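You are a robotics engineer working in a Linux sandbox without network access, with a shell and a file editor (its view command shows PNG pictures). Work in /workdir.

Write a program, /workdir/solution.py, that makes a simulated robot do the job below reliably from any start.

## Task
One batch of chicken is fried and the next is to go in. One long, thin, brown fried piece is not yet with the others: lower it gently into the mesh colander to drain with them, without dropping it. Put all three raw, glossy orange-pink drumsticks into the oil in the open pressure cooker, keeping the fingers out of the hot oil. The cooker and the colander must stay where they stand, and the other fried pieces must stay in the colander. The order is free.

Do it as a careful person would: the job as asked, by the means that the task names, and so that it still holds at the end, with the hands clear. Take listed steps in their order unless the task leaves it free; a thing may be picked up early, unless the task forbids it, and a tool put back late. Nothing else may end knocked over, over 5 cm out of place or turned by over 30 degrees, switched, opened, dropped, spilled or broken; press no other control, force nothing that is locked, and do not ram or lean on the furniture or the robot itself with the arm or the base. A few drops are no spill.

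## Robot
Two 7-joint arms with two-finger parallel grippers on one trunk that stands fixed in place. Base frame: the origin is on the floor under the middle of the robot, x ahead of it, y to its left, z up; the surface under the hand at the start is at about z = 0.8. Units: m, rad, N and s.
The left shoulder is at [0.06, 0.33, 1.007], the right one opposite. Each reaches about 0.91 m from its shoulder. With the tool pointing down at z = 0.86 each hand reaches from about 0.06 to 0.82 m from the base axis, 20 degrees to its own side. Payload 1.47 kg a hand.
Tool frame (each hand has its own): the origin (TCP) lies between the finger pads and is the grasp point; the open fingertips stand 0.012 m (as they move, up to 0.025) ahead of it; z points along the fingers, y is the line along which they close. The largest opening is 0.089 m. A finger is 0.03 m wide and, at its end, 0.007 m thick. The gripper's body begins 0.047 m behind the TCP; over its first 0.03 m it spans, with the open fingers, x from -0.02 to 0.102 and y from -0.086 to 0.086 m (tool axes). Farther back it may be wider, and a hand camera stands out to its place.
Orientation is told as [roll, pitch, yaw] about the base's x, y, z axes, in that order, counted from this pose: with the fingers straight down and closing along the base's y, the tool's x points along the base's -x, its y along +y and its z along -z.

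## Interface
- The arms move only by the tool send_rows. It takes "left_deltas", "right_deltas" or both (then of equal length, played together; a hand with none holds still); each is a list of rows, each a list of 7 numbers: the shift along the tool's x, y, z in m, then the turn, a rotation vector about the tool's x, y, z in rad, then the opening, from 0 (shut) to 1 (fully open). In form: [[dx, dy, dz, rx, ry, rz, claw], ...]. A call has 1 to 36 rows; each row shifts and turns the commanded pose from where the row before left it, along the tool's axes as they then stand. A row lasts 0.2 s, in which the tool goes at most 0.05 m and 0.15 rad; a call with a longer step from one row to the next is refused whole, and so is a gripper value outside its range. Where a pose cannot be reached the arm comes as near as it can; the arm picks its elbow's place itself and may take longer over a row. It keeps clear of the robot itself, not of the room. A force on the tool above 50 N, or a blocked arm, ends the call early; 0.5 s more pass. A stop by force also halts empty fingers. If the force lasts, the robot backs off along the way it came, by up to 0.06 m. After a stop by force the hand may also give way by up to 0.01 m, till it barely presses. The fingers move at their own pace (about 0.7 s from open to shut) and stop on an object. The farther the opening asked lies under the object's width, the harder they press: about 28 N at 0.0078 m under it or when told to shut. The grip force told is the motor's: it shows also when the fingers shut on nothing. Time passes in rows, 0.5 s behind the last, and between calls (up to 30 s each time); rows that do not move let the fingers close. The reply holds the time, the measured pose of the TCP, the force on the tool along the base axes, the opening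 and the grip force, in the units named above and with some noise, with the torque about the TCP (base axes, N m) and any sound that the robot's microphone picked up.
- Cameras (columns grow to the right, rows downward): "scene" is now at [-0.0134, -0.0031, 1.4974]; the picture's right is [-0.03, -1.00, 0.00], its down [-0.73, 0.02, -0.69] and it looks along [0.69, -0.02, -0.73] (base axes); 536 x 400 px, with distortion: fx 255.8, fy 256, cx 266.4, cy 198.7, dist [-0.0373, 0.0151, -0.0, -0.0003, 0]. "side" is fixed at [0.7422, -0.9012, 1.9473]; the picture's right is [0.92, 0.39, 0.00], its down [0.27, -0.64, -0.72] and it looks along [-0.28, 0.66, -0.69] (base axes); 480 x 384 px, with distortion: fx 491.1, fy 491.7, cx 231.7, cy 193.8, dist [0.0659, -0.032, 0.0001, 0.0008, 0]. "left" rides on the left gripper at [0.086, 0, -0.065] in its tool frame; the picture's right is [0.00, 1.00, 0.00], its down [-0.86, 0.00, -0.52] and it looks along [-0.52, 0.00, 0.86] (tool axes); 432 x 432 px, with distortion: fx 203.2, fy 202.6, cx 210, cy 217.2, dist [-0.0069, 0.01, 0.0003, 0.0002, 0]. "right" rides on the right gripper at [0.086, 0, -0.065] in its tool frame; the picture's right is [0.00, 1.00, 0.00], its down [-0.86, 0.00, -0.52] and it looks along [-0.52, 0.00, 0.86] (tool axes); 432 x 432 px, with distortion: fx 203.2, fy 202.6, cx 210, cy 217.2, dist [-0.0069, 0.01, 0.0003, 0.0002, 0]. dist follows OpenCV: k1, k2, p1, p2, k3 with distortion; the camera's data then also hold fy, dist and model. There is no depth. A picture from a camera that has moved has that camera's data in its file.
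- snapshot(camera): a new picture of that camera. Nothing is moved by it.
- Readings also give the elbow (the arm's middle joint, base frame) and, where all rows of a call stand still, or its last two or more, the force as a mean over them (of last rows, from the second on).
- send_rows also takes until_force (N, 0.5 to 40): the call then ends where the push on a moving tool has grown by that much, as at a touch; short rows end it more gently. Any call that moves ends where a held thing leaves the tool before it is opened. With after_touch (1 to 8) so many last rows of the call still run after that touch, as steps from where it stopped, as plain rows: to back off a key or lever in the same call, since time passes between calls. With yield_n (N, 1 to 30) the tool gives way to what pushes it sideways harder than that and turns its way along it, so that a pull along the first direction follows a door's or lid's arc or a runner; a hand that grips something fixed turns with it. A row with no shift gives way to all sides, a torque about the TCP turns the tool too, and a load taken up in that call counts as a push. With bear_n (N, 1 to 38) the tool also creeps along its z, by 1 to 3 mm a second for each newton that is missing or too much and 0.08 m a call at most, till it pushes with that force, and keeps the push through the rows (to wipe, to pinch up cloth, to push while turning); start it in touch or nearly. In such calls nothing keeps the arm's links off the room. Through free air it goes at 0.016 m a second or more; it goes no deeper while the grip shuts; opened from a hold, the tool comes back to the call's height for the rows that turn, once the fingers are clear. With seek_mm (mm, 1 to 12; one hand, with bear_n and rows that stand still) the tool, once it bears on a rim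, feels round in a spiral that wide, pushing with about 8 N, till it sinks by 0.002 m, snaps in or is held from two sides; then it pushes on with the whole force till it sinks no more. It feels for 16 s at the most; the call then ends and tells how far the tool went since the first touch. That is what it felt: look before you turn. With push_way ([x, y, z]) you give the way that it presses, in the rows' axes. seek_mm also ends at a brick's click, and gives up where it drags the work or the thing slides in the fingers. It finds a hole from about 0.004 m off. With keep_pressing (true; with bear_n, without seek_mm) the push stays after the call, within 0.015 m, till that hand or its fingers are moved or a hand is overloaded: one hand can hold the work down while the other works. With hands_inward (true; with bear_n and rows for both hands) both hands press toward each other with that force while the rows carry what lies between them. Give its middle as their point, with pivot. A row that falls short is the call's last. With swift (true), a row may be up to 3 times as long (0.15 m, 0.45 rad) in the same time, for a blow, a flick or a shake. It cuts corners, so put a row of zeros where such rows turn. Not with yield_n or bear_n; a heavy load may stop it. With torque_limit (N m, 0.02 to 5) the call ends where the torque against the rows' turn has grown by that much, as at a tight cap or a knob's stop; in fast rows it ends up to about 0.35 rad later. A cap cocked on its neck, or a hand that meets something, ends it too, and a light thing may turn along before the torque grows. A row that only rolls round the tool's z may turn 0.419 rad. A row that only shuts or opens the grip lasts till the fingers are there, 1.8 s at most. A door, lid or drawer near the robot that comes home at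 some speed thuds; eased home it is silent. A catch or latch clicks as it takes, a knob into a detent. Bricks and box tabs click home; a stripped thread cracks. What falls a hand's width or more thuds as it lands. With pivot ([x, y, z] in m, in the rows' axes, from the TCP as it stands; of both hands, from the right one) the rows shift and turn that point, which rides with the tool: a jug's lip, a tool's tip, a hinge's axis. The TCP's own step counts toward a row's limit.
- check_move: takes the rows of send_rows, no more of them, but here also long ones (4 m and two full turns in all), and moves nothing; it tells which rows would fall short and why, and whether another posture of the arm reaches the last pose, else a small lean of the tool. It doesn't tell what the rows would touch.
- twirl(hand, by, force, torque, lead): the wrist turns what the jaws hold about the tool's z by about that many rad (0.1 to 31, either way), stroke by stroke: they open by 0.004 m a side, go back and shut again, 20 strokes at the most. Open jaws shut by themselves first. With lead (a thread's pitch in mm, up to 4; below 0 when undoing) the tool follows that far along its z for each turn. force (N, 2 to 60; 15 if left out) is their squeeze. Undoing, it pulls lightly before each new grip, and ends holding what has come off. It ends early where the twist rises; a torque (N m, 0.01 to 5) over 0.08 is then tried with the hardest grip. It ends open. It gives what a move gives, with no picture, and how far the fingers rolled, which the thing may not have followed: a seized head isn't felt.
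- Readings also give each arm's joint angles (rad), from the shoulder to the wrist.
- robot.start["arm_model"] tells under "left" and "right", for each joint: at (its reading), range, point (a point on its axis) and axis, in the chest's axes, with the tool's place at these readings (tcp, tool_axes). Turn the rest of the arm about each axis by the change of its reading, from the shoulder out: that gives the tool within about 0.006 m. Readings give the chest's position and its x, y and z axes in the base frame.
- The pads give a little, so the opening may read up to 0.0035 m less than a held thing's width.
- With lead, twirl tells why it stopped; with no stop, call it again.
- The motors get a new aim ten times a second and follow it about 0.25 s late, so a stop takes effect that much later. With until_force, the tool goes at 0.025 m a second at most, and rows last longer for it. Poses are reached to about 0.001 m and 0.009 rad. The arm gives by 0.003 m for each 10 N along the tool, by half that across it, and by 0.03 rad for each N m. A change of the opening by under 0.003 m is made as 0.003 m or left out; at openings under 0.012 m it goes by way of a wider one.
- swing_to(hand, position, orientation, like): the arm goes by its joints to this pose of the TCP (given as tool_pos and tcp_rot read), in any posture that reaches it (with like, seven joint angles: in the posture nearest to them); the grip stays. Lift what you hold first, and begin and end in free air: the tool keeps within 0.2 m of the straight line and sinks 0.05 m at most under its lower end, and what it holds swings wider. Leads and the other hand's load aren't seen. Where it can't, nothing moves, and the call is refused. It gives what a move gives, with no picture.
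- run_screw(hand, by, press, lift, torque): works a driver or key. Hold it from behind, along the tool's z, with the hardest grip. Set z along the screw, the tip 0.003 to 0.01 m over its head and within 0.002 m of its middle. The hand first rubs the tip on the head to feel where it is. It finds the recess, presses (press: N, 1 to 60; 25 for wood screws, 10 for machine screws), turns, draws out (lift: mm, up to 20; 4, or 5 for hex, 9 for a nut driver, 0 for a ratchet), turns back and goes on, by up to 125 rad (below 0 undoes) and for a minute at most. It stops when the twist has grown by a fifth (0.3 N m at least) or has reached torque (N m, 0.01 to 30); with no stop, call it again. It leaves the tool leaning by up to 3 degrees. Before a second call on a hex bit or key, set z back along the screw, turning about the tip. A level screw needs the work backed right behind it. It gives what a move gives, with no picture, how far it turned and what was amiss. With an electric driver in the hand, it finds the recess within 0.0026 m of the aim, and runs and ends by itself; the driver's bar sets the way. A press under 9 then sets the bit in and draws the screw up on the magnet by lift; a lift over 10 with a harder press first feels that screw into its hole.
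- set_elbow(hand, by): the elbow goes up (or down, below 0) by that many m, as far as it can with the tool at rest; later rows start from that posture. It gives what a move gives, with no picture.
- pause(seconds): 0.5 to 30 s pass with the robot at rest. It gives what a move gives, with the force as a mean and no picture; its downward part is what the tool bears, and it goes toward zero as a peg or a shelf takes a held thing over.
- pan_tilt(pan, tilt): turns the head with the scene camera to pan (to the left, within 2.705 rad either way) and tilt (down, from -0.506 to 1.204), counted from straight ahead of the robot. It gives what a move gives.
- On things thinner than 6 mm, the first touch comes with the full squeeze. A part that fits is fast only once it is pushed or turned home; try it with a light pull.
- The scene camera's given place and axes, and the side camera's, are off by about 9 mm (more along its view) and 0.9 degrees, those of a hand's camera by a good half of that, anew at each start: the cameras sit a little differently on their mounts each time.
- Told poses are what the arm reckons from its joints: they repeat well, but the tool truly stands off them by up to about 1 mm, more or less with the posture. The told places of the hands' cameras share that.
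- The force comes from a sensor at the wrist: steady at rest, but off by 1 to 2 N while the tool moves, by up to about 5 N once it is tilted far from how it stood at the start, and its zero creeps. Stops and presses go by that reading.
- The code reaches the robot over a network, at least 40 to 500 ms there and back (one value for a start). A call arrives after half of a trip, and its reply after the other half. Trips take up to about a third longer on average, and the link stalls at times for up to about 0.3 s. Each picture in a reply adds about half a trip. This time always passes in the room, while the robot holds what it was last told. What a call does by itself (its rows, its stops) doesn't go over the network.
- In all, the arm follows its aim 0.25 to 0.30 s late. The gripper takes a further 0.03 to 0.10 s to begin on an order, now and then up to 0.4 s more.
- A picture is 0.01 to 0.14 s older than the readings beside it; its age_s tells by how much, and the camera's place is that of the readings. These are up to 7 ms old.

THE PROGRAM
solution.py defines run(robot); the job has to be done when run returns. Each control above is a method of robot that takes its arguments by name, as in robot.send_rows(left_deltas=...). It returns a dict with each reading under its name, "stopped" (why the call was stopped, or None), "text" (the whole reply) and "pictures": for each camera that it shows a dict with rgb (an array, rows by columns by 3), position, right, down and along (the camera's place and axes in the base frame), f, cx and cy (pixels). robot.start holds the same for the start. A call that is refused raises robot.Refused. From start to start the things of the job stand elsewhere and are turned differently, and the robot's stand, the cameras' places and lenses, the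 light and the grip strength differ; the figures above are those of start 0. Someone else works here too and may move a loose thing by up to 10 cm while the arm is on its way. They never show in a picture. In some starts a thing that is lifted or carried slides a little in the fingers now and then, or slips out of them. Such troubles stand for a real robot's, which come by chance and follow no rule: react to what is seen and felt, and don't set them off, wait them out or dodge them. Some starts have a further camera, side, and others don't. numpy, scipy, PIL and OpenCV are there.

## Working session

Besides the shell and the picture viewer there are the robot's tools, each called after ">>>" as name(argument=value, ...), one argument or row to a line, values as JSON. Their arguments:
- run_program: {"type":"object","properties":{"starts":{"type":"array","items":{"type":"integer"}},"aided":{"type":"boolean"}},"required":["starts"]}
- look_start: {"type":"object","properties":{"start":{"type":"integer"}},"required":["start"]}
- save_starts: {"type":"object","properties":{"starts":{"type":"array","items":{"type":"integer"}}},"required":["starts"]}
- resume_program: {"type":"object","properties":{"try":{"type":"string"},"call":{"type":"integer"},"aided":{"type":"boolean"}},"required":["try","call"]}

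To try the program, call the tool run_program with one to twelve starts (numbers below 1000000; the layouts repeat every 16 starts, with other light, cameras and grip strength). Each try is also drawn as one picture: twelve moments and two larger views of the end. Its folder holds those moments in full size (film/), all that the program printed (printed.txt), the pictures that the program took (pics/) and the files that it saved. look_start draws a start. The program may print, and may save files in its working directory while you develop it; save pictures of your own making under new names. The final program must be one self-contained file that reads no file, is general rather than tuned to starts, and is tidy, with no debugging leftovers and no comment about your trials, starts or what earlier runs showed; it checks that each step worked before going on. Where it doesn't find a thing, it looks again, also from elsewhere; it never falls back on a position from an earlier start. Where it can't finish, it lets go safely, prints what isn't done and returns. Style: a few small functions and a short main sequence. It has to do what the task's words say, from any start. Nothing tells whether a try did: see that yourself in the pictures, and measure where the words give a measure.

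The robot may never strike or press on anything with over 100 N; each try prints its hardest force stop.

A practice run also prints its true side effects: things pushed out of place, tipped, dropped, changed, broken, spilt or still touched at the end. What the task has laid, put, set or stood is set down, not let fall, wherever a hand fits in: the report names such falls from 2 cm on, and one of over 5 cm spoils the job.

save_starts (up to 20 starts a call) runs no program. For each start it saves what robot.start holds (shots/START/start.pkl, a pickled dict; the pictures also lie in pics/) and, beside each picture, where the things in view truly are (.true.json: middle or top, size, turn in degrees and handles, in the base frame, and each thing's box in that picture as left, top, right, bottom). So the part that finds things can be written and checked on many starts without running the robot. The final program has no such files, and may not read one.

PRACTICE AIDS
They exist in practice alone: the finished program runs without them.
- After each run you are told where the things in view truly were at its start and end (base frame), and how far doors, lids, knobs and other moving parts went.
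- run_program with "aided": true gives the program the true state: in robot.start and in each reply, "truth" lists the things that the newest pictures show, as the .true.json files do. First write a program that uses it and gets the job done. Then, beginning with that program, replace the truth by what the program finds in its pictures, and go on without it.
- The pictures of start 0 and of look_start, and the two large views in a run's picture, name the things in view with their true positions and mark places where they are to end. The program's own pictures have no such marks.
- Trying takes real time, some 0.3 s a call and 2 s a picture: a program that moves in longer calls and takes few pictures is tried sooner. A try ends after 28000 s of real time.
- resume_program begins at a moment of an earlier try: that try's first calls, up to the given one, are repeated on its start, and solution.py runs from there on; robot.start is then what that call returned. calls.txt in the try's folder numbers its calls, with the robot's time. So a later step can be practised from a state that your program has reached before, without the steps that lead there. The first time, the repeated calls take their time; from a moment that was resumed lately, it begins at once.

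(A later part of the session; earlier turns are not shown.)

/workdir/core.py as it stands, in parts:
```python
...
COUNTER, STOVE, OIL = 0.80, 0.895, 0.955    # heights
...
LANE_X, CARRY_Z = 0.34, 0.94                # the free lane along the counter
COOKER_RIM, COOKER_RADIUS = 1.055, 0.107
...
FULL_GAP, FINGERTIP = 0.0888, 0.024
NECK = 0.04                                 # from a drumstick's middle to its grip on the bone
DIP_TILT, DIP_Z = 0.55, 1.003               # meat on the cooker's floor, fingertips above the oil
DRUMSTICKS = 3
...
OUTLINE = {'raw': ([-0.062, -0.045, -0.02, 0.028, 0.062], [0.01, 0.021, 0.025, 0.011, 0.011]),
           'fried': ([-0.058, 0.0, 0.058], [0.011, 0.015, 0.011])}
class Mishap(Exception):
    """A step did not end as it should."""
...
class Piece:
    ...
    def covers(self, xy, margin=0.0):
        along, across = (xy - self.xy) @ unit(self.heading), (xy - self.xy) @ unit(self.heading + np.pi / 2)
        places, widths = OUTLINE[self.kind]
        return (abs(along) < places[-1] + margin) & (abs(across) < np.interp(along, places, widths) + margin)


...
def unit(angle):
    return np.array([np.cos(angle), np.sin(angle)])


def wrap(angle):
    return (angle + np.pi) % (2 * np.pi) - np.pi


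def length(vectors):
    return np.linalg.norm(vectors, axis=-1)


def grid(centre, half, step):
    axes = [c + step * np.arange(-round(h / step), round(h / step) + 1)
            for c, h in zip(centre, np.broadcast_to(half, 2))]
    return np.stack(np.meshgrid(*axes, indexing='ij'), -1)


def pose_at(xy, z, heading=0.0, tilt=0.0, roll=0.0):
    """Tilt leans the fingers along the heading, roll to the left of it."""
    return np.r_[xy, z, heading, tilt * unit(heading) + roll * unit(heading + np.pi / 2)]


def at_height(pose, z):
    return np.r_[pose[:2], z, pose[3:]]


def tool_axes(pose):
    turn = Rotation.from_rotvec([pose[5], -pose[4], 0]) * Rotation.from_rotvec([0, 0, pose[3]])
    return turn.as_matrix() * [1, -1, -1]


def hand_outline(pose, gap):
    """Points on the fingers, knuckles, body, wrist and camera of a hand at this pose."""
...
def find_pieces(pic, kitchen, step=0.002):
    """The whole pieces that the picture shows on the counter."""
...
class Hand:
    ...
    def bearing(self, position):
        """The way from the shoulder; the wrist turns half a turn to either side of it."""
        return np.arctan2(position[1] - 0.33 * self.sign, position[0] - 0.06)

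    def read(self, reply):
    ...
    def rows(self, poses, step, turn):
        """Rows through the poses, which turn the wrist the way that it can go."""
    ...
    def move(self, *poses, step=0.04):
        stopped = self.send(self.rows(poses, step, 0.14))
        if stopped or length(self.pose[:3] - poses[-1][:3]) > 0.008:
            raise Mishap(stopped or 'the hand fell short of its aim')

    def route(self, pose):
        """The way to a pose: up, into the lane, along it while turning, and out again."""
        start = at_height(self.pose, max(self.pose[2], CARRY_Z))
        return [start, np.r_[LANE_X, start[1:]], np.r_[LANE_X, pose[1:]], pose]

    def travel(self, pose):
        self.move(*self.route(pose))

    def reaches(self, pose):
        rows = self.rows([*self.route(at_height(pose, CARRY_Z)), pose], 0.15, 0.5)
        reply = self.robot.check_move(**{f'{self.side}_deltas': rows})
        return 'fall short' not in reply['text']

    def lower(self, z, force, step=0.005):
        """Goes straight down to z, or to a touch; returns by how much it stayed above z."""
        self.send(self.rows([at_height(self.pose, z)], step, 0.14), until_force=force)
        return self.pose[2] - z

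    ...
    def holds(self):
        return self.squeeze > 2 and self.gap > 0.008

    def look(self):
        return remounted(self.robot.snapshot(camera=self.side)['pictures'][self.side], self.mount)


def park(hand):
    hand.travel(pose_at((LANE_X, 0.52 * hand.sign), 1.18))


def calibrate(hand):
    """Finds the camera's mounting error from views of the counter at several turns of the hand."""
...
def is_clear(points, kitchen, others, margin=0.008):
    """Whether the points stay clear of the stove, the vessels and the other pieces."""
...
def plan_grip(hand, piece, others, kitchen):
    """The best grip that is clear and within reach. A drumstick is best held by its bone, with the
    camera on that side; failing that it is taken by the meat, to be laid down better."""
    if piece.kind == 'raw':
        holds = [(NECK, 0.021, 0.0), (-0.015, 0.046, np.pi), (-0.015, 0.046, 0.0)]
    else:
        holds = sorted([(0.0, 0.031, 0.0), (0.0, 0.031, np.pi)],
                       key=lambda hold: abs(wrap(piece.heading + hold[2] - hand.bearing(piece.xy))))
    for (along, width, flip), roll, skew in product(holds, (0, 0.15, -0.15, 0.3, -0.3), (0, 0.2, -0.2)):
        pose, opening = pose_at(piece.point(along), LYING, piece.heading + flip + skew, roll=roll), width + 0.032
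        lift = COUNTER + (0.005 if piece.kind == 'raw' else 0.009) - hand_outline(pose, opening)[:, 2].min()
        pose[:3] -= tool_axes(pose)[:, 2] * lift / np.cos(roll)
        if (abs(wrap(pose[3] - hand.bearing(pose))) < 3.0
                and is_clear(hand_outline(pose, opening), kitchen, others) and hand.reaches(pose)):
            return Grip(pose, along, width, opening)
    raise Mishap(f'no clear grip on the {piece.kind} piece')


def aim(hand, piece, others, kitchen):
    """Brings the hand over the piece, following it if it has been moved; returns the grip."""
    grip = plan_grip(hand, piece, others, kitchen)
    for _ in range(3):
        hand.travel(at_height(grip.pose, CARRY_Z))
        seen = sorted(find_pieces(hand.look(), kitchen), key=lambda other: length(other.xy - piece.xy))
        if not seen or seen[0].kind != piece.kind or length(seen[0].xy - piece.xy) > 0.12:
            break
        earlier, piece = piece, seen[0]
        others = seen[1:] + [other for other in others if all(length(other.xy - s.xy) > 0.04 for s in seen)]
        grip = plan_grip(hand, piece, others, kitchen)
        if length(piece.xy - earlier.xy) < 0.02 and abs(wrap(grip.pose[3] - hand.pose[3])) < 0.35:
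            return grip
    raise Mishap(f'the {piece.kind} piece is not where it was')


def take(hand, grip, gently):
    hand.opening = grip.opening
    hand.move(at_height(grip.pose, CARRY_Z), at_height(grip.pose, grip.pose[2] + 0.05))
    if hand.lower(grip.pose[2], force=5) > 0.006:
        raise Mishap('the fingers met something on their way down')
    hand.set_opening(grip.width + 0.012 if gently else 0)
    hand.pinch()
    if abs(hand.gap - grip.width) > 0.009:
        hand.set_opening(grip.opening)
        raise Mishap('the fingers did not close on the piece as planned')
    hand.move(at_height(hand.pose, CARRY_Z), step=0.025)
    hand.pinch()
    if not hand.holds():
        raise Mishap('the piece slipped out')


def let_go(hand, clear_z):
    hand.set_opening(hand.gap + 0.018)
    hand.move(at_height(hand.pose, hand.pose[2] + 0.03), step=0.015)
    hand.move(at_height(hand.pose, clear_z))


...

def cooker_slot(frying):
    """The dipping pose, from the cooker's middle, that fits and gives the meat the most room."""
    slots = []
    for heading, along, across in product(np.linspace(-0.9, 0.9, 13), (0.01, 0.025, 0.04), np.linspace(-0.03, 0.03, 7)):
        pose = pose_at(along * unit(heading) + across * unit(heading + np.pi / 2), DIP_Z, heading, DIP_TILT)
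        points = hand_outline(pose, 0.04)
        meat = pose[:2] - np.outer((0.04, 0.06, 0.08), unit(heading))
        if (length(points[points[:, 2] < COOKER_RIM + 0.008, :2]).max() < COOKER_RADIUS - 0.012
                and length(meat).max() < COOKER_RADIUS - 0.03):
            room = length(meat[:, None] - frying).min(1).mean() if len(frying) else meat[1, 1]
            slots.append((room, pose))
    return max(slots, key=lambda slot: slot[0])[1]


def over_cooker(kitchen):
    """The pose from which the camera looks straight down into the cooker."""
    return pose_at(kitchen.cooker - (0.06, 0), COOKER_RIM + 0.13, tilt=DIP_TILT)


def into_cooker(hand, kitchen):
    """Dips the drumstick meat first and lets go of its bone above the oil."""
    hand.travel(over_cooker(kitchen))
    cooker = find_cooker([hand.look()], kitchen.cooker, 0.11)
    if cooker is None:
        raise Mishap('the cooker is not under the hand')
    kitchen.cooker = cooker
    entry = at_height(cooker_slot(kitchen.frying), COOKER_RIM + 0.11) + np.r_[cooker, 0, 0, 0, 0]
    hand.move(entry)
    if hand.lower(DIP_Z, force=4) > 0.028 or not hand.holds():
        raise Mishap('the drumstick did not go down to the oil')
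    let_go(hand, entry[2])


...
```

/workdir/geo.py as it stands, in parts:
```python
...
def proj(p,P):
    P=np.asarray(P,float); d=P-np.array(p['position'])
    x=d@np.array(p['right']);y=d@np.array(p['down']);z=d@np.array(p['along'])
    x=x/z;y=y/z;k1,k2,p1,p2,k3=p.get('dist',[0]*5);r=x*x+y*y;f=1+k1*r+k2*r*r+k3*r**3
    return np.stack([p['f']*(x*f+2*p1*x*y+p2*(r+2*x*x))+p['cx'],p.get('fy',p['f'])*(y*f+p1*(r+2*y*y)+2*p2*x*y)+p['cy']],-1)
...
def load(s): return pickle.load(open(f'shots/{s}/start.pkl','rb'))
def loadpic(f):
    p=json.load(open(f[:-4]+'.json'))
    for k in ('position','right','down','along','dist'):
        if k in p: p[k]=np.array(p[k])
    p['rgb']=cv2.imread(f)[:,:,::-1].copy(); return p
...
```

```bash
cd /workdir; cat > potpics.py <<'E'
import sys,glob,json,cv2,numpy as np,geo,core
ims=[]
for r in sys.argv[1:]:
    row=[]
    for f in sorted(glob.glob(f'runs/{r}/pics/*_left.png')):
        p=geo.loadpic(f)
        if p['position'][0]>0.6: row.append(cv2.resize(p['rgb'][90:330,90:330,::-1],(300,300),interpolation=cv2.INTER_CUBIC))
    row=row[1::2][-3:] if len(row)%2==0 else row[-5::2]
    ims.append(np.hstack(row+[np.zeros((300,300,3),np.uint8)]*(3-len(row))))
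if len(ims)%2: ims.append(ims[0]*0)
cv2.imwrite('v/a.png',np.vstack([np.hstack(ims[i:i+2]) for i in range(0,len(ims),2)]))
E
python3 potpics.py 008_start4 008_start0 008_start13; grep -h -A3 cooker_slot runs/008_start{4,0,13}/log.txt | grep -v " l [0-9]  " | cut -c1-140; grep -B7 -A3 "Starting\|find_pieces -> \[\]" runs/008_start0/log.txt | head -24 | cut -c1-200
```

```text
[29 48s] cooker_slot -> [ 0.031 -0.007  1.003 -0.9    0.342 -0.431] 
[30 52s]   l 10  [0.703 0.233 1.163] [0.   0.55 2.25] gap 0.0204 28.0 F [-0.2  0.  -0.9] j7 -0.892  
[31 59s]   l 33 uf [0.704 0.232 1.006] [0.   0.55 2.24] gap 0.0204 27.6 F [1.  0.1 1.4] j7 -1.075  
--
[49 92s] cooker_slot -> [0.006 0.008 1.003 0.9   0.342 0.431] 
[50 95s]   l 10  [0.685 0.252 1.165] [ 0.    0.55 -2.24] gap 0.0196 27.6 F [ 0.3  0.2 -1.3] j7 1.304  
[51 103s]   l 33 uf [0.685 0.251 1.007] [ 0.    0.55 -2.24] gap 0.0192 28.2 F [ 0.4  0.2 -1.3] j7 1.541 stopped in row 33 (left hand): the f
--
[68 126s] cooker_slot -> [ 0.01  -0.001  1.003 -0.15   0.544 -0.082] 
[70 135s]   l 33 uf [0.691 0.246 1.028] [0.   0.55 2.99] gap 0.0196 27.6 F [ 0.4  0.2 -1. ] j7 0.065 stopped in row 30 (left hand): the forc
--
[29 52s] cooker_slot -> [ 0.031 -0.007  1.003 -0.9    0.342 -0.431] 
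[30 55s]   l 10  [0.706 0.284 1.164] [0.   0.55 2.24] gap 0.0212 27.7 F [-0.1 -0.5 -0.8] j7 -1.021  
[31 62s]   l 33 uf [0.707 0.284 1.003] [0.   0.54 2.24] gap 0.0208 27.4 F [ 0.3 -0.7  1.1] j7 -1.222  
--
[48 92s] cooker_slot -> [0.006 0.008 1.003 0.9   0.342 0.431] 
[49 96s]   l 10  [0.687 0.304 1.165] [-0.    0.55 -2.24] gap 0.0204 27.6 F [-0.2 -0.3 -0.9] j7 1.18  
[50 103s]   l 33 uf [0.687 0.304 1.006] [-0.    0.55 -2.24] gap 0.0204 28.0 F [-0.1 -0.4 -0.6] j7 1.396 stopped in row 33 (left hand): the f
--
[29 47s] cooker_slot -> [ 0.031 -0.007  1.003 -0.9    0.342 -0.431] 
[30 50s]   l 10  [0.705 0.285 1.165] [0.01 0.56 2.25] gap 0.0215 27.8 F [ 0.5 -0.4 -1.4] j7 -1.059  
[31 58s]   l 33 uf [0.706 0.284 1.005] [-0.    0.55  2.24] gap 0.0215 27.9 F [ 1.  -0.7  2.3] j7 -1.279  
--
[49 92s] cooker_slot -> [0.006 0.008 1.003 0.9   0.342 0.431] 
[50 95s]   l 10  [0.686 0.304 1.164] [ 0.    0.55 -2.23] gap 0.0203 28.2 F [ 0.5  0.2 -1.7] j7 1.182  
[51 102s]   l 33 uf [0.686 0.303 1.006] [-0.    0.55 -2.24] gap 0.0203 27.7 F [ 0.4  0.6 -1.1] j7 1.389 stopped in row 33 (left hand): the f
--
[83 162s] cooker_slot -> [ 0.01  -0.003  1.003 -0.3    0.525 -0.163] 
[85 171s]   l 33 uf [0.689 0.292 1.009] [-0.    0.55  2.84] gap 0.0209 27.6 F [ 1.2 -0.2 -1.3] j7 -0.445 stopped in row 33 (left hand): the 
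[88 178s] plan_grip -> Grip(pose=array([ 0.377, -0.07 ,  0.829,  3.86 ,  0.   , -0.   ]), along=-0.015, width=0.046, opening=0.078) 
[89 185s]   l 21  [ 0.376 -0.07   0.939] [0.   0.   0.72] gap 0.0888 0.0 F [-0.3 -0.3  0.3] j7 -1.475  
[90 185s]   truth long[ 0.351 -0.329  0.819]@-90 mari[ 0.384 -0.063  0.822]@39 mari[0.695 0.299 0.955]@-50 mari[0.663 0.286 0.979]@49
[90 185s] find_pieces -> [raw[ 0.383 -0.067]@38] 
[91 185s] plan_grip -> Grip(pose=array([ 0.411, -0.039,  0.838,  0.86 ,  0.227, -0.196]), along=0.04, width=0.021, opening=0.053000000000000005) 
[92 192s]   l 30  [ 0.411 -0.038  0.94 ] [ 0.3   0.   -2.28] gap 0.0888 0.0 F [-0.2 -0.6  0.1] j7 1.71  
[93 192s]   truth long[ 0.351 -0.329  0.819]@-90 mari[ 0.384 -0.063  0.822]@39 mari[0.695 0.299 0.955]@-50 mari[0.663 0.286 0.979]@49
[93 192s] find_pieces -> [] 
[94 194s]   l 1  [ 0.411 -0.038  0.94 ] [ 0.3   0.   -2.28] gap 0.0888 0.1 F [-0.1 -0.5  0.3] j7 1.71  
[95 198s]   l 13  [0.36  0.201 1.2  ] [ 0.   -0.    3.14] gap 0.0888 0.0 F [-0.3  0.   0.1] j7 0.429  
[96 198s]   truth long[ 0.351 -0.329  0.819]@-90 mari[ 0.384 -0.063  0.822]@39 mari[0.695 0.299 0.955]@-50 mari[0.663 0.286 0.979]@49
--
[100 203s]   l 1  [ 0.415 -0.03   0.941] [ 0.3   0.   -2.22] gap 0.0888 0.0 F [-0.4 -0.5  0.1] j7 1.766  
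[101 206s]   l 13  [0.36  0.2   1.199] [ 0.   -0.    3.14] gap 0.0888 0.1 F [-0.6 -1.   0.2] j7 0.435  
[102 206s]   truth long[ 0.351 -0.329  0.819]@-90 mari[ 0.384 -0.063  0.822]@39 mari[0.695 0.299 0.955]@-50 mari[0.663 0.286 0.979]@49
[102 206s] find_pieces -> [raw[ 0.388 -0.06 ]@41] 
[103 206s] plan_grip -> Grip(pose=array([ 0.414, -0.031,  0.838,  0.92 ,  0.239, -0.182]), along=0.04, width=0.021, opening=0.053000000000000005) 
[104 210s]   l 13  [ 0.414 -0.029  0.94 ] [ 0.3   0.   -2.22] gap 0.0888 0.0 F [-0.5 -0.5  0.4] j7 1.756  
[105 210s]   truth long[ 0.351 -0.329  0.819]@-90 mari[ 0.384 -0.063  0.822]@39 mari[0.695 0.299 0.955]@-50 mari[0.663 0.286 0.979]@49
[105 210s] find_pieces -> [] 
[106 212s]   l 1  [ 0.414 -0.029  0.94 ] [ 0.3   0.   -2.22] gap 0.0888 0.1 F [-0.4 -0.5  0.2] j7 1.758  
[107 215s]   l 13  [0.358 0.2   1.2  ] [ 0.    0.   -3.14] gap 0.0888 0.1 F [-0.2 -0.6  0.3] j7 0.44  
[108 215s]   truth long[ 0.351 -0.329  0.819]@-90 mari[ 0.384 -0.063  0.822]@39 mari[0.695 0.299 0.955]@-50 mari[0.663 0.286 0.979]@49
```

View /workdir/v/a.png

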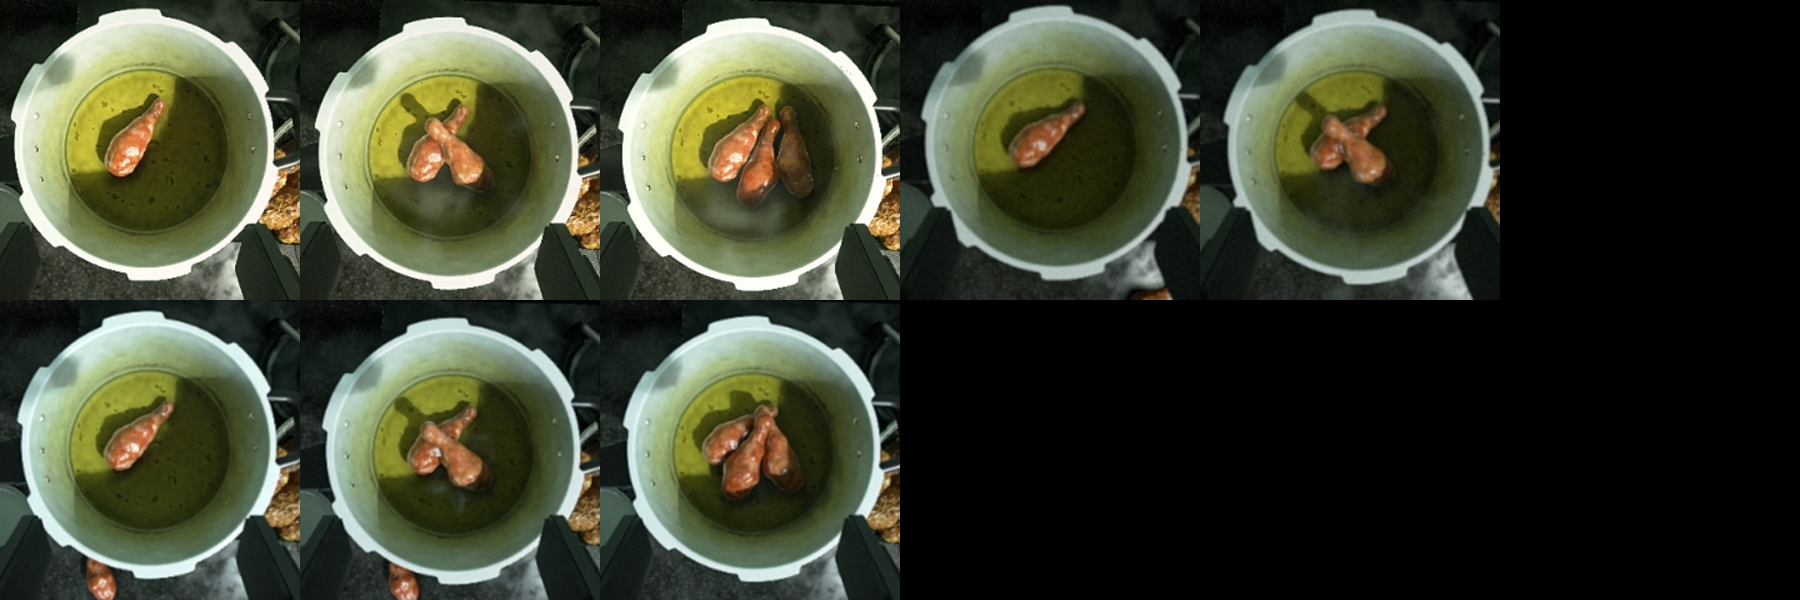

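```bash
cd /workdir; python3 - <<'E'
s=open('core.py').read()
def rep(a,b):
    global s
    assert s.count(a)==1,(s.count(a),a); s=s.replace(a,b)
a=s.index('def cooker_slot');b=s.index('def over_cooker')
s=s[:a]+'''def cooker_slot(frying):
    """The dipping pose, from the cooker's middle, that fits and gives the drumstick the most room.
    Toward the wall the hand leans sideways, so that its knuckles stay near the middle."""
    taken = frying if len(frying) else grid((0, -COOKER_RADIUS), (0.1, 0), 0.01).reshape(-1, 2)
    along = np.linspace(-0.05, 0.05, 6)
    slots = []
    for heading, ahead, aside in product(np.linspace(-0.6, 0.6, 9), (0.015, 0.03, 0.045), np.linspace(-0.045, 0.045, 13)):
        pose = pose_at(ahead * unit(heading) + aside * unit(heading + np.pi / 2), 0, heading, DIP_TILT, 7 * aside)
        pose[2] = OIL + 0.016 - hand_outline(pose, 0.04)[:, 2].min()
        points, bone = hand_outline(pose, 0.04), tool_axes(pose)[:2, 0]
        axis = pose[:2] + np.outer(along - 0.025, bone / length(bone))
        if (length(points[points[:, 2] < COOKER_RIM + 0.008, :2]).max() < COOKER_RADIUS - 0.011
                and length(axis).max() < COOKER_RADIUS - 0.025):
            room = length(axis[:, None] - taken).min(1) - np.interp(along, *OUTLINE['raw'])
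            slots.append((room.min() + room.mean(), pose))
    return max(slots, key=lambda slot: slot[0])[1]


'''+s[b:]
rep('''    entry = at_height(cooker_slot(kitchen.frying), COOKER_RIM + 0.11) + np.r_[cooker, 0, 0, 0, 0]
    hand.move(entry)
    if hand.lower(DIP_Z, force=4) > 0.028 or not hand.holds():
        raise Mishap('the drumstick did not go down to the oil')
    let_go(hand, entry[2])''','''    slot = cooker_slot(kitchen.frying) + np.r_[cooker, 0, 0, 0, 0]
    hand.move(at_height(slot, COOKER_RIM + 0.11))
    if hand.lower(slot[2], force=4) > 0.028 or not hand.holds():
        raise Mishap('the drumstick did not go down to the oil')
    let_go(hand, COOKER_RIM + 0.11)''')
rep("DIP_TILT, DIP_Z = 0.55, 1.003               # meat on the cooker's floor, fingertips above the oil","DIP_TILT = 0.55                             # meat on the cooker's floor, fingertips above the oil")
rep('''        start = at_height(self.pose, max(self.pose[2], CARRY_Z))
        return''','''        if self.is_near(pose):
            return [pose]
        start = at_height(self.pose, max(self.pose[2], CARRY_Z))
        return''')
rep('''    def route(self, pose):''','''    def is_near(self, pose):
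        return length(pose[:3] - self.pose[:3]) < 0.05 and abs(wrap(pose[3] - self.pose[3])) < 0.4

    def route(self, pose):''')
rep("rows = self.rows([*self.route(at_height(pose, CARRY_Z)), pose], 0.15, 0.5)","rows = self.rows([*self.route(backed_off(pose)), pose], 0.15, 0.5)")
rep('''def tool_axes(pose):''','''def backed_off(pose):
    """The pose drawn back along the fingers, up to the height for carrying."""
    fingers = tool_axes(pose)[:, 2]
    return np.r_[pose[:3] + fingers * (CARRY_Z - pose[2]) / fingers[2], pose[3:]]


def tool_axes(pose):''')
rep('''        if (abs(wrap(pose[3] - hand.bearing(pose))) < 3.0
                and is_clear(hand_outline(pose, opening), kitchen, others) and hand.reaches(pose)):''','''        points = np.vstack([hand_outline(pose, opening), hand_outline(backed_off(pose), FULL_GAP)])
        if abs(wrap(pose[3] - hand.bearing(pose))) < 3.0 and is_clear(points, kitchen, others) and hand.reaches(pose):''')
a=s.index('def aim(');b=s.index('def take(')
s=s[:a]+'''def aim(hand, piece, others, kitchen):
    """Brings the hand over the piece, following it if it has been moved; returns the grip."""
    grip = plan_grip(hand, piece, others, kitchen)
    for _ in range(3):
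        hand.travel(backed_off(grip.pose))
        seen = sorted(find_pieces(hand.look(), kitchen), key=lambda other: length(other.xy - piece.xy))
        if not seen or seen[0].kind != piece.kind or length(seen[0].xy - piece.xy) > 0.12:
            break
        earlier, piece = piece, seen[0]
        others = seen[1:] + [other for other in others if all(length(other.xy - s.xy) > 0.04 for s in seen)]
        grip = plan_grip(hand, piece, others, kitchen)
        if length(piece.xy - earlier.xy) < 0.025:
            return grip
    raise Mishap(f'the {piece.kind} piece is not where it was')


'''+s[b:]
rep("hand.move(at_height(grip.pose, CARRY_Z), at_height(grip.pose, grip.pose[2] + 0.05))","hand.move(*hand.route(backed_off(grip.pose)), at_height(grip.pose, grip.pose[2] + 0.055))")
open('core.py','w').write(s)
E
cat core.py dev.py > solution.py; python3 - <<'E'
import core,numpy as np,time
np.set_printoptions(precision=3,suppress=True)
g=core.grid((0,0),0.1,0.004).reshape(-1,2);f=np.zeros(len(g),bool)
for i in range(3):
    t=time.time();a=core.cooker_slot(g[f]);b=core.tool_axes(a)[:2,0];h=np.arctan2(b[1],b[0]);n=core.Piece('raw',a[:2]-0.025*core.unit(h),h).covers(g);print(a,h,(n&f).sum(),time.time()-t);f|=n
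E
```

```text
[0.03  0.037 1.005 0.    0.55  0.262] -0.08182171403296983 0 0.0676872730255127
[ 0.03  -0.037  1.005  0.     0.55  -0.263] 0.08182171403296984 0 0.07540249824523926
[0.015 0.    0.999 0.    0.55  0.   ] 0.0 16 0.08376955986022949
```

>>> run_program(
  starts=[0,10,8],
  aided=true,
)

```text
start 0: the program ran to its end; ended at 324 s after 152 calls; force stops 0; side effects: marinated drumstick was let fall 2 cm into its place; picture: runs/009_start0/film.png
truly, at the start (base frame, m): long fried chicken piece middle [0.351, -0.329, 0.819], turned -90.0 degrees; colander top [0.609, 0.048, 0.916], turned -90.0 degrees; marinated drumstick middle [0.399, -0.093, 0.822], turned -21.0 degrees; marinated drumstick middle [0.27, 0.252, 0.82], turned 49.0 degrees; marinated drumstick middle [0.4, 0.108, 0.82], turned -56.0 degrees; fried drumstick middle [0.565, 0.038, 0.936], turned -90.0 degrees; fried thigh middle [0.615, -0.011, 0.938], turned -90.0 degrees; middle burner knob middle [0.517, -0.03, 0.858], turned to -0.0 degrees (shut 0.0, open 170.0); mesh colander middle [0.609, 0.048, 0.945], turned -90.0 degrees
truly, at the end (base frame, m): long fried chicken piece middle [0.623, 0.052, 0.976], turned 109.0 degrees; colander top [0.609, 0.048, 0.916], turned -90.0 degrees; marinated drumstick middle [0.673, 0.293, 0.957], turned -6.0 degrees; marinated drumstick middle [0.694, 0.342, 0.955], turned 1.0 degrees; marinated drumstick middle [0.691, 0.246, 0.955], turned -1.0 degrees; egg bowl middle [0.565, -0.51, 0.835], turned -90.0 degrees; steel plate middle [0.35, -0.334, 0.811], turned -90.0 degrees; pressure cooker middle [0.664, 0.353, 0.993], turned -83.0 degrees; raw chicken plate middle [0.535, 0.585, 0.809], turned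 -90.0 degrees
truly, parts that move: middle burner knob turns from 0 (shut) to 170 (open) degrees: -0 at the start, -0 to -0 on the way, -0 at the end; right burner knob turns from 0 (shut) to 170 (open) degrees: -0 at the start, -0 to -0 on the way, -0 at the end; left burner knob turns from 0 (shut) to 170 (open) degrees: -0 at the start, -0 to -0 on the way, -0 at the end
Starting afresh: the fingers did not close on the piece as planned
Starting afresh: the fingers did not close on the piece as planned
Starting afresh: the drumstick did not go down to the oil
2 of 3 drumsticks in the oil, 1 of 1 fried piece in the colander

start 10: the program ran to its end; ended at 248 s after 113 calls; force stops 0; side effects: raw broken; raw broken; picture: runs/009_start10/film.png
truly, at the start (base frame, m): long fried chicken piece middle [0.351, -0.356, 0.819], turned -90.0 degrees; colander top [0.609, 0.048, 0.916], turned -90.0 degrees; marinated drumstick middle [0.211, 0.118, 0.822], turned -90.0 degrees; cooker top [0.672, 0.29, 0.935], turned -83.0 degrees; marinated drumstick middle [0.425, 0.283, 0.82], turned -164.0 degrees; marinated drumstick middle [0.411, -0.042, 0.82], turned 11.0 degrees; fried thigh middle [0.594, 0.105, 0.943], turned -90.0 degrees; fried drumstick middle [0.565, 0.038, 0.936], turned -90.0 degrees; mesh colander middle [0.609, 0.048, 0.945], turned -90.0 degrees; small fried chicken piece middle [0.642, 0.123, 0.944], turned -89.0 degrees; left burner knob middle [0.525, 0.2, 0.858], turned to -0.0 degrees (shut 0.0, open 170.0); fried drumstick middle [0.631, 0.047, 0.938], turned -90.0 degrees; pressure cooker middle [0.664, 0.353, 0.993], turned -83.0 degrees; fried thigh middle [0.615, -0.011, 0.938], turned -90.0 degrees
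truly, at the end (base frame, m): long fried chicken piece middle [0.62, 0.053, 0.976], turned 106.0 degrees; colander top [0.609, 0.048, 0.916], turned -90.0 degrees; marinated drumstick middle [0.687, 0.344, 0.957], turned -3.0 degrees; cooker top [0.672, 0.29, 0.935], turned -83.0 degrees; marinated drumstick middle [0.667, 0.302, 0.955], turned 15.0 degrees; marinated drumstick middle [0.699, 0.251, 0.955], turned -9.0 degrees; steel plate middle [0.35, -0.361, 0.811], turned -90.0 degrees; egg bowl middle [0.565, -0.51, 0.835], turned -90.0 degrees; pressure cooker middle [0.664, 0.353, 0.993], turned -83.0 degrees; raw chicken plate middle [0.535, 0.585, 0.809], turned -90.0 degrees
truly, parts that move: left burner knob turns from 0 (shut) to 170 (open) degrees: -0 at the start, -0 to -0 on the way, -0 at the end; right burner knob turns from 0 (shut) to 170 (open) degrees: -0 at the start, -0 to -0 on the way, -0 at the end; middle burner knob turns from 0 (shut) to 170 (open) degrees: -0 at the start, -0 to -0 on the way, -0 at the end; right pan cupboard door turns from 0 (shut) to 108 (open) degrees: 0 at the start, 0 to 0 on the way, 0 at the end
3 of 3 drumsticks in the oil, 1 of 1 fried piece in the colander

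start 8: the program ran to its end; ended at 176 s after 104 calls; force stops 0; side effects: none; picture: runs/009_start8/film.png
truly, at the start (base frame, m): long fried chicken piece middle [0.351, -0.333, 0.819], turned -90.0 degrees; colander top [0.609, -0.002, 0.916], turned -90.0 degrees; marinated drumstick middle [0.369, 0.217, 0.822], turned -82.0 degrees; cooker top [0.672, 0.24, 0.935], turned -83.0 degrees; marinated drumstick middle [0.253, 0.263, 0.82], turned -167.0 degrees; marinated drumstick middle [0.436, -0.023, 0.82], turned -75.0 degrees; fried drumstick middle [0.565, -0.012, 0.936], turned -90.0 degrees; fried thigh middle [0.594, 0.055, 0.943], turned -90.0 degrees; fried thigh middle [0.615, -0.061, 0.938], turned -90.0 degrees; mesh colander middle [0.609, -0.002, 0.945], turned -90.0 degrees; pressure cooker middle [0.664, 0.303, 0.993], turned -83.0 degrees; middle burner knob middle [0.517, -0.08, 0.858], turned to -0.0 degrees (shut 0.0, open 170.0); left burner knob middle [0.525, 0.15, 0.858], turned to -0.0 degrees (shut 0.0, open 170.0); small fried chicken piece middle [0.642, 0.073, 0.944], turned -89.0 degrees; right burner knob middle [0.511, -0.243, 0.858], turned to -0.0 degrees (shut 0.0, open 170.0); fried drumstick middle [0.631, -0.003, 0.938], turned -90.0 degrees
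truly, at the end (base frame, m): long fried chicken piece middle [0.621, 0.004, 0.976], turned 100.0 degrees; marinated drumstick middle [0.699, 0.201, 0.957], turned 2.0 degrees; cooker top [0.672, 0.24, 0.935], turned -83.0 degrees; marinated drumstick middle [0.693, 0.297, 0.955], turned 1.0 degrees; marinated drumstick middle [0.436, -0.023, 0.82], turned -75.0 degrees; steel plate middle [0.35, -0.338, 0.811], turned -90.0 degrees; egg bowl middle [0.565, -0.56, 0.835], turned -90.0 degrees; raw chicken plate middle [0.535, 0.535, 0.809], turned -90.0 degrees; skimmer middle [0.33, 0.673, 0.802], turned -90.0 degrees
truly, parts that move: middle burner knob turns from 0 (shut) to 170 (open) degrees: -0 at the start, -0 to -0 on the way, -0 at the end; left burner knob turns from 0 (shut) to 170 (open) degrees: -0 at the start, -0 to -0 on the way, -0 at the end; right burner knob turns from 0 (shut) to 170 (open) degrees: -0 at the start, -0 to -0 on the way, -0 at the end; left pan cupboard door turns from 0 (shut) to 108 (open) degrees: 0 at the start, 0 to 0 on the way, 0 at the end
Starting afresh: no clear grip on the raw piece
Starting afresh: no clear grip on the raw piece
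Starting afresh: no clear grip on the raw piece
Starting afresh: no clear grip on the raw piece
Starting afresh: no clear grip on the raw piece
Starting afresh: no clear grip on the raw piece
Starting afresh: no clear grip on the raw piece
Starting afresh: no clear grip on the raw piece
2 of 3 drumsticks in the oil, 1 of 1 fried piece in the colander
```

```bash
cd /workdir; for s in 0 10 8; do echo == $s; grep -B2 "take ->\|take MISHAP" runs/009_start$s/log.txt | grep " [lr] " | cut -c1-120; done; echo; grep -B5 "MISHAP" runs/009_start0/log.txt | cut -c1-170; grep -A8 "into_cooker MISHAP" runs/009_start0/log.txt | cut -c1-220; grep -m3 check runs/009_start8/log.txt
```

```text
== 0
[26 46s]   l 1  [0.298 0.282 0.828] [-0.   -0.   -2.31] gap 0.0208 27.8 F [-0.4 -0.1  0.8] j7 0.805  
[27 47s]   l 5  [0.298 0.282 0.941] [-0.   -0.   -2.31] gap 0.0208 28.0 F [-0.1  0.  -1. ] j7 0.812  
[45 83s]   l 1  [0.415 0.07  0.835] [-0.15 -0.    2.11] gap 0.0188 27.7 F [ 0.8 -0.5  1.4] j7 -0.108  
[46 85s]   l 5  [0.415 0.07  0.939] [-0.15  0.    2.11] gap 0.0188 28.2 F [-0.2 -0.1 -0.7] j7 -0.284  
[64 126s]   l 1  [ 0.381 -0.088  0.83 ] [-0.   -0.   -0.39] gap 0.0452 27.5 F [ 0.  -0.5  0.5] j7 -2.494  
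[65 127s]   l 5  [ 0.381 -0.088  0.94 ] [-0.   -0.   -0.39] gap 0.0452 27.2 F [-0.3 -0.3 -0.9] j7 -2.546  
[79 165s]   l 1  [ 0.414 -0.054  0.842] [ 0.31  0.   -2.31] gap 0.0 21.9 F [0.5 0.3 5.3] j7 1.888  
[80 167s]   l 1  [ 0.414 -0.054  0.842] [ 0.31 -0.   -2.31] gap 0.0536 0.0 F [-0.4 -0.2  0.3] j7 1.885  
[90 191s]   l 1  [ 0.419 -0.065  0.842] [ 0.31  0.   -2.26] gap 0.0 16.0 F [ 0.2 -0.2  3.2] j7 1.827  
[91 192s]   l 1  [ 0.418 -0.064  0.838] [ 0.3   0.   -2.26] gap 0.0528 0.1 F [-0.2 -0.5  0.2] j7 1.834  
[101 211s]   l 1  [ 0.385 -0.114  0.829] [-0.   -0.    0.45] gap 0.0452 26.7 F [-0.4 -0.4  0.4] j7 -1.915  
[102 212s]   l 5  [ 0.385 -0.113  0.94 ] [-0.   -0.01  0.45] gap 0.0452 27.1 F [-0.2 -0.7 -1. ] j7 -1.845  
[116 239s]   l 1  [ 0.413 -0.06   0.837] [ 0.16  0.   -2.22] gap 0.018 27.9 F [ 0.4 -0.6  3.8] j7 1.819  
[117 241s]   l 5  [ 0.412 -0.06   0.937] [ 0.15  0.   -2.22] gap 0.018 27.8 F [-0.4 -0.4 -1.1] j7 1.801  
[142 295s]   r 1  [ 0.352 -0.328  0.833] [ 0.    0.   -1.97] gap 0.0332 7.6 F [-0.1  0.  -0.7] j7 -1.126  
[143 296s]   r 5  [ 0.351 -0.327  0.941] [ 0.    0.   -1.97] gap 0.0332 6.9 F [-0.3  0.4 -0.7] j7 -1.131  
== 10
[26 50s]   l 1  [0.207 0.076 0.829] [0.   0.   1.54] gap 0.0192 27.7 F [ 0.6 -0.1  0.5] j7 -0.852  
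[27 52s]   l 5  [0.207 0.077 0.94 ] [0.   0.   1.54] gap 0.0187 27.6 F [ 0.3 -0.1 -1.3] j7 -0.874  
[45 94s]   l 1  [ 0.392 -0.049  0.829] [ 0.   -0.    0.15] gap 0.0456 26.4 F [ 0.3 -0.3  0.4] j7 -1.969  
[46 96s]   l 5  [ 0.392 -0.048  0.94 ] [-0.   -0.    0.15] gap 0.0456 27.5 F [ 0.1 -0.2 -0.9] j7 -2.07  
[60 125s]   l 1  [ 0.413 -0.004  0.834] [ 0.16  0.   -2.16] gap 0.0197 27.9 F [ 0.  -0.5  0.2] j7 1.255  
[61 127s]   l 5  [ 0.413 -0.003  0.94 ] [ 0.15  0.   -2.16] gap 0.0192 28.4 F [ 0.2  0.1 -0.9] j7 1.386  
[79 167s]   l 1  [0.382 0.274 0.829] [-0.    0.    0.22] gap 0.0192 27.7 F [0.4 0.1 0.3] j7 -2.571  
[80 169s]   l 5  [0.382 0.274 0.94 ] [-0.    0.    0.22] gap 0.0185 28.0 F [ 0.2 -0.4 -0.8] j7 -2.527  
[103 219s]   r 1  [ 0.352 -0.354  0.833] [ 0.   -0.   -1.98] gap 0.0336 7.8 F [-0.4 -0.1  0.3] j7 -1.171  
[104 221s]   r 5  [ 0.351 -0.353  0.94 ] [ 0.   -0.   -1.98] gap 0.0336 8.4 F [-0.1 -0.3 -0.5] j7 -1.176  
== 8
[26 46s]   l 1  [0.211 0.256 0.829] [0.   0.   0.17] gap 0.0208 28.1 F [0.2 0.3 0. ] j7 -1.925  
[27 48s]   l 5  [0.21  0.257 0.94 ] [0.   0.   0.17] gap 0.0208 27.6 F [-0.2  0.3 -1.1] j7 -1.878  
[46 87s]   l 1  [0.372 0.176 0.829] [-0.    0.    1.68] gap 0.0208 28.0 F [0.  0.1 0.3] j7 -0.913  
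[47 89s]   l 5  [0.372 0.176 0.94 ] [-0.    0.    1.68] gap 0.0208 28.2 F [-0.3  0.3 -0.7] j7 -0.852  
[94 150s]   r 1  [ 0.352 -0.331  0.834] [-0.    0.   -1.98] gap 0.0329 8.3 F [-0.6  0.2  0.7] j7 -1.037  
[95 151s]   r 5  [ 0.352 -0.331  0.94 ] [ 0.    0.   -1.98] gap 0.0329 8.7 F [ 0.3 -0.3  0.1] j7 -1.026  

[76 152s] plan_grip -> Grip(pose=array([ 0.412, -0.053,  0.838,  0.838,  0.223, -0.201]), along=0.04, width=0.021, opening=0.053000000000000005) 
[77 161s]   l 32  [ 0.413 -0.054  0.893] [ 0.3   0.   -2.31] gap 0.0528 0.2 F [-0.3 -0.2  0.3] j7 1.78  
[78 164s]   l 11 uf [ 0.413 -0.054  0.839] [ 0.3   0.   -2.31] gap 0.0528 0.1 F [ 0.  -0.4  0.5] j7 1.894  
[79 165s]   l 1  [ 0.414 -0.054  0.842] [ 0.31  0.   -2.31] gap 0.0 21.9 F [0.5 0.3 5.3] j7 1.888  
[80 167s]   l 1  [ 0.414 -0.054  0.842] [ 0.31 -0.   -2.31] gap 0.0536 0.0 F [-0.4 -0.2  0.3] j7 1.885  
[80 167s] take MISHAP the fingers did not close on the piece as planned
--
[87 178s] plan_grip -> Grip(pose=array([ 0.417, -0.065,  0.838,  0.877,  0.231, -0.192]), along=0.04, width=0.021, opening=0.053000000000000005) 
[88 187s]   l 33  [ 0.417 -0.064  0.893] [ 0.3   0.   -2.26] gap 0.0536 0.0 F [-0.3 -0.3  0. ] j7 1.801  
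[89 190s]   l 12 uf [ 0.417 -0.065  0.839] [ 0.3   0.   -2.26] gap 0.0536 0.1 F [-0.4 -0.5  0.3] j7 1.829  
[90 191s]   l 1  [ 0.419 -0.065  0.842] [ 0.31  0.   -2.26] gap 0.0 16.0 F [ 0.2 -0.2  3.2] j7 1.827  
[91 192s]   l 1  [ 0.418 -0.064  0.838] [ 0.3   0.   -2.26] gap 0.0528 0.1 F [-0.2 -0.5  0.2] j7 1.834  
[91 192s] take MISHAP the fingers did not close on the piece as planned
--
[119 246s]   truth long[ 0.351 -0.329  0.819]@-90 mari[0.586 0.293 1.148]@-1 mari[0.694 0.341 0.955]@2 mari[0.691 0.246 0.955]@-1
[119 246s] find_rim -> [0.674 0.29 ] 0.51
[119 246s] cooker_slot -> [0.015 0.    0.999 0.    0.55  0.   ] 
[120 248s]   l 2  [0.689 0.289 1.165] [-0.    0.55  3.14] gap 0.0176 28.1 F [-0.5 -0.5 -0.6] j7 -0.133  
[121 256s]   l 34 uf [0.69  0.289 1.002] [-0.    0.54  3.14] gap 0.0 22.1 F [-0.5 -0.5  0.2] j7 -0.265 stopped in row 34 (left hand): the held thing left the tool; the co
[121 256s] into_cooker MISHAP the drumstick did not go down to the oil
[121 256s] into_cooker MISHAP the drumstick did not go down to the oil
[122 258s]   l 5  [0.691 0.288 1.169] [-0.    0.55  3.14] gap 0.0 22.1 F [-0.5 -0.2  0.2] j7 -0.131  
[123 263s]   l 15  [0.36  0.201 1.201] [-0.   -0.   -3.14] gap 0.0888 0.1 F [-0.5 -0.3  0.2] j7 0.616  
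[124 263s]   truth long[ 0.351 -0.329  0.819]@-90 mari[0.673 0.293 0.957]@-6 mari[0.694 0.342 0.955]@1 mari[0.691 0.246 0.955]@-1
[124 263s] find_pieces -> [] 
[125 266s]   l 10  [0.36  0.449 1.2  ] [ 0.   -0.    3.14] gap 0.0888 0.0 F [-0.4 -0.6  0.3] j7 0.192  
[126 266s]   truth long[ 0.351 -0.329  0.819]@-90 mari[0.673 0.293 0.957]@-6 mari[0.694 0.342 0.955]@1 mari[0.691 0.246 0.955]@-1
[126 266s] find_pieces -> [] 
[127 271s]   l 17  [ 0.36 -0.1   1.2 ] [ 0.   -0.    3.14] gap 0.0888 0.0 F [-0.4 -0.2  0.1] j7 0.93  
```

```bash
cd /workdir; cat core.py > solution.py; cat >> solution.py <<'E'

def run(robot):
    import pickle
    left,right=Hand(robot,'left'),Hand(robot,'right')
    park(right);calibrate(left)
    T=[t for t in robot.snapshot(camera='left')['truth'] if t['name'].startswith('mari')];out=[]
    for t in T:
        c=np.array(t['centre'][:2]);a=np.radians(t['yaw'])
        h=min((a+np.pi/2,a-np.pi/2),key=lambda h:abs((c+0.17*unit(h))[0]-0.33)+0.03*abs(wrap(h-left.bearing(c))))
        p=pose_at(c+0.07*unit(h),0.885,h,-0.45)
        try:
            left.travel(at_height(p,0.96));left.move(p);out.append((t,left.look()))
        except Mishap as m: print(m)
    park(left);pickle.dump(out,open('side.pkl','wb'))
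E
```

```text
(no output)
```

>>> run_program(
  starts=[4],
  aided=true,
)

```text
start 4: the program ran to its end; ended at 35 s after 18 calls; force stops 0; side effects: none; picture: runs/010_start4/film.png
truly, at the start (base frame, m): long fried chicken piece middle [0.351, -0.336, 0.819], turned -90.0 degrees; colander top [0.609, -0.002, 0.916], turned -90.0 degrees; marinated drumstick middle [0.341, 0.094, 0.822], turned 38.0 degrees; cooker top [0.672, 0.24, 0.935], turned -83.0 degrees; marinated drumstick middle [0.271, 0.309, 0.82], turned -87.0 degrees; marinated drumstick middle [0.307, -0.046, 0.82], turned 147.0 degrees; fried drumstick middle [0.565, -0.012, 0.936], turned -90.0 degrees; pressure cooker middle [0.664, 0.303, 0.993], turned -83.0 degrees
truly, at the end (base frame, m): long fried chicken piece middle [0.351, -0.336, 0.819], turned -90.0 degrees; colander top [0.609, -0.002, 0.916], turned -90.0 degrees; marinated drumstick middle [0.341, 0.094, 0.822], turned 38.0 degrees; cooker top [0.672, 0.24, 0.935], turned -83.0 degrees; marinated drumstick middle [0.271, 0.309, 0.82], turned -87.0 degrees; marinated drumstick middle [0.307, -0.046, 0.82], turned 147.0 degrees; steel plate middle [0.35, -0.341, 0.811], turned -90.0 degrees; egg bowl middle [0.565, -0.56, 0.835], turned -90.0 degrees; raw chicken plate middle [0.535, 0.535, 0.809], turned -90.0 degrees; skimmer middle [0.33, 0.673, 0.802], turned -90.0 degrees
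truly, parts that move: left burner knob turns from 0 (shut) to 170 (open) degrees: -0 at the start, -0 to -0 on the way, -0 at the end; middle burner knob turns from 0 (shut) to 170 (open) degrees: -0 at the start, -0 to -0 on the way, -0 at the end; right burner knob turns from 0 (shut) to 170 (open) degrees: -0 at the start, -0 to -0 on the way, -0 at the end
```

```bash
cd /workdir; cat > t7.py <<'E'
import pickle,glob,geo,cv2,numpy as np
out=pickle.load(open(sorted(glob.glob('runs/*/side.pkl'))[-1],'rb'));ims=[]
for t,p in out:
    c=np.array(t['centre']);a=np.radians(t['yaw']);r=0.00033
    s,z=np.meshgrid(np.arange(-0.075,0.075,r),np.arange(0.86,0.78,-r))
    uv=geo.proj(p,np.stack([c[0]+s*np.cos(a),c[1]+s*np.sin(a),z],-1)).astype(np.float32)
    im=cv2.remap(p['rgb'][:,:,::-1].copy(),uv[...,0],uv[...,1],cv2.INTER_CUBIC)
    for k in range(79,86): y=int((0.86-k/100)/r);cv2.line(im,(0,y),(999,y),(0,255,255) if k!=80 else (0,0,255),1);cv2.putText(im,str(k),(0,y),0,0.4,(255,255,255))
    for k in range(-6,7,2): x=int((k/100+0.075)/r);cv2.line(im,(x,0),(x,999),(255,255,0),1)
    ims.append(im);print(t['size'],np.degrees(np.arctan2(p['position'][2]-0.82,np.linalg.norm(p['position'][:2]-c[:2]))))
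cv2.imwrite('v/a.png',np.hstack(ims))
E
python3 t7.py
```

```text
[0.124, 0.049, 0.044] 24.79176718441105
[0.121, 0.046, 0.039] 24.77690466890189
[0.124, 0.048, 0.04] 24.831520583987405
```

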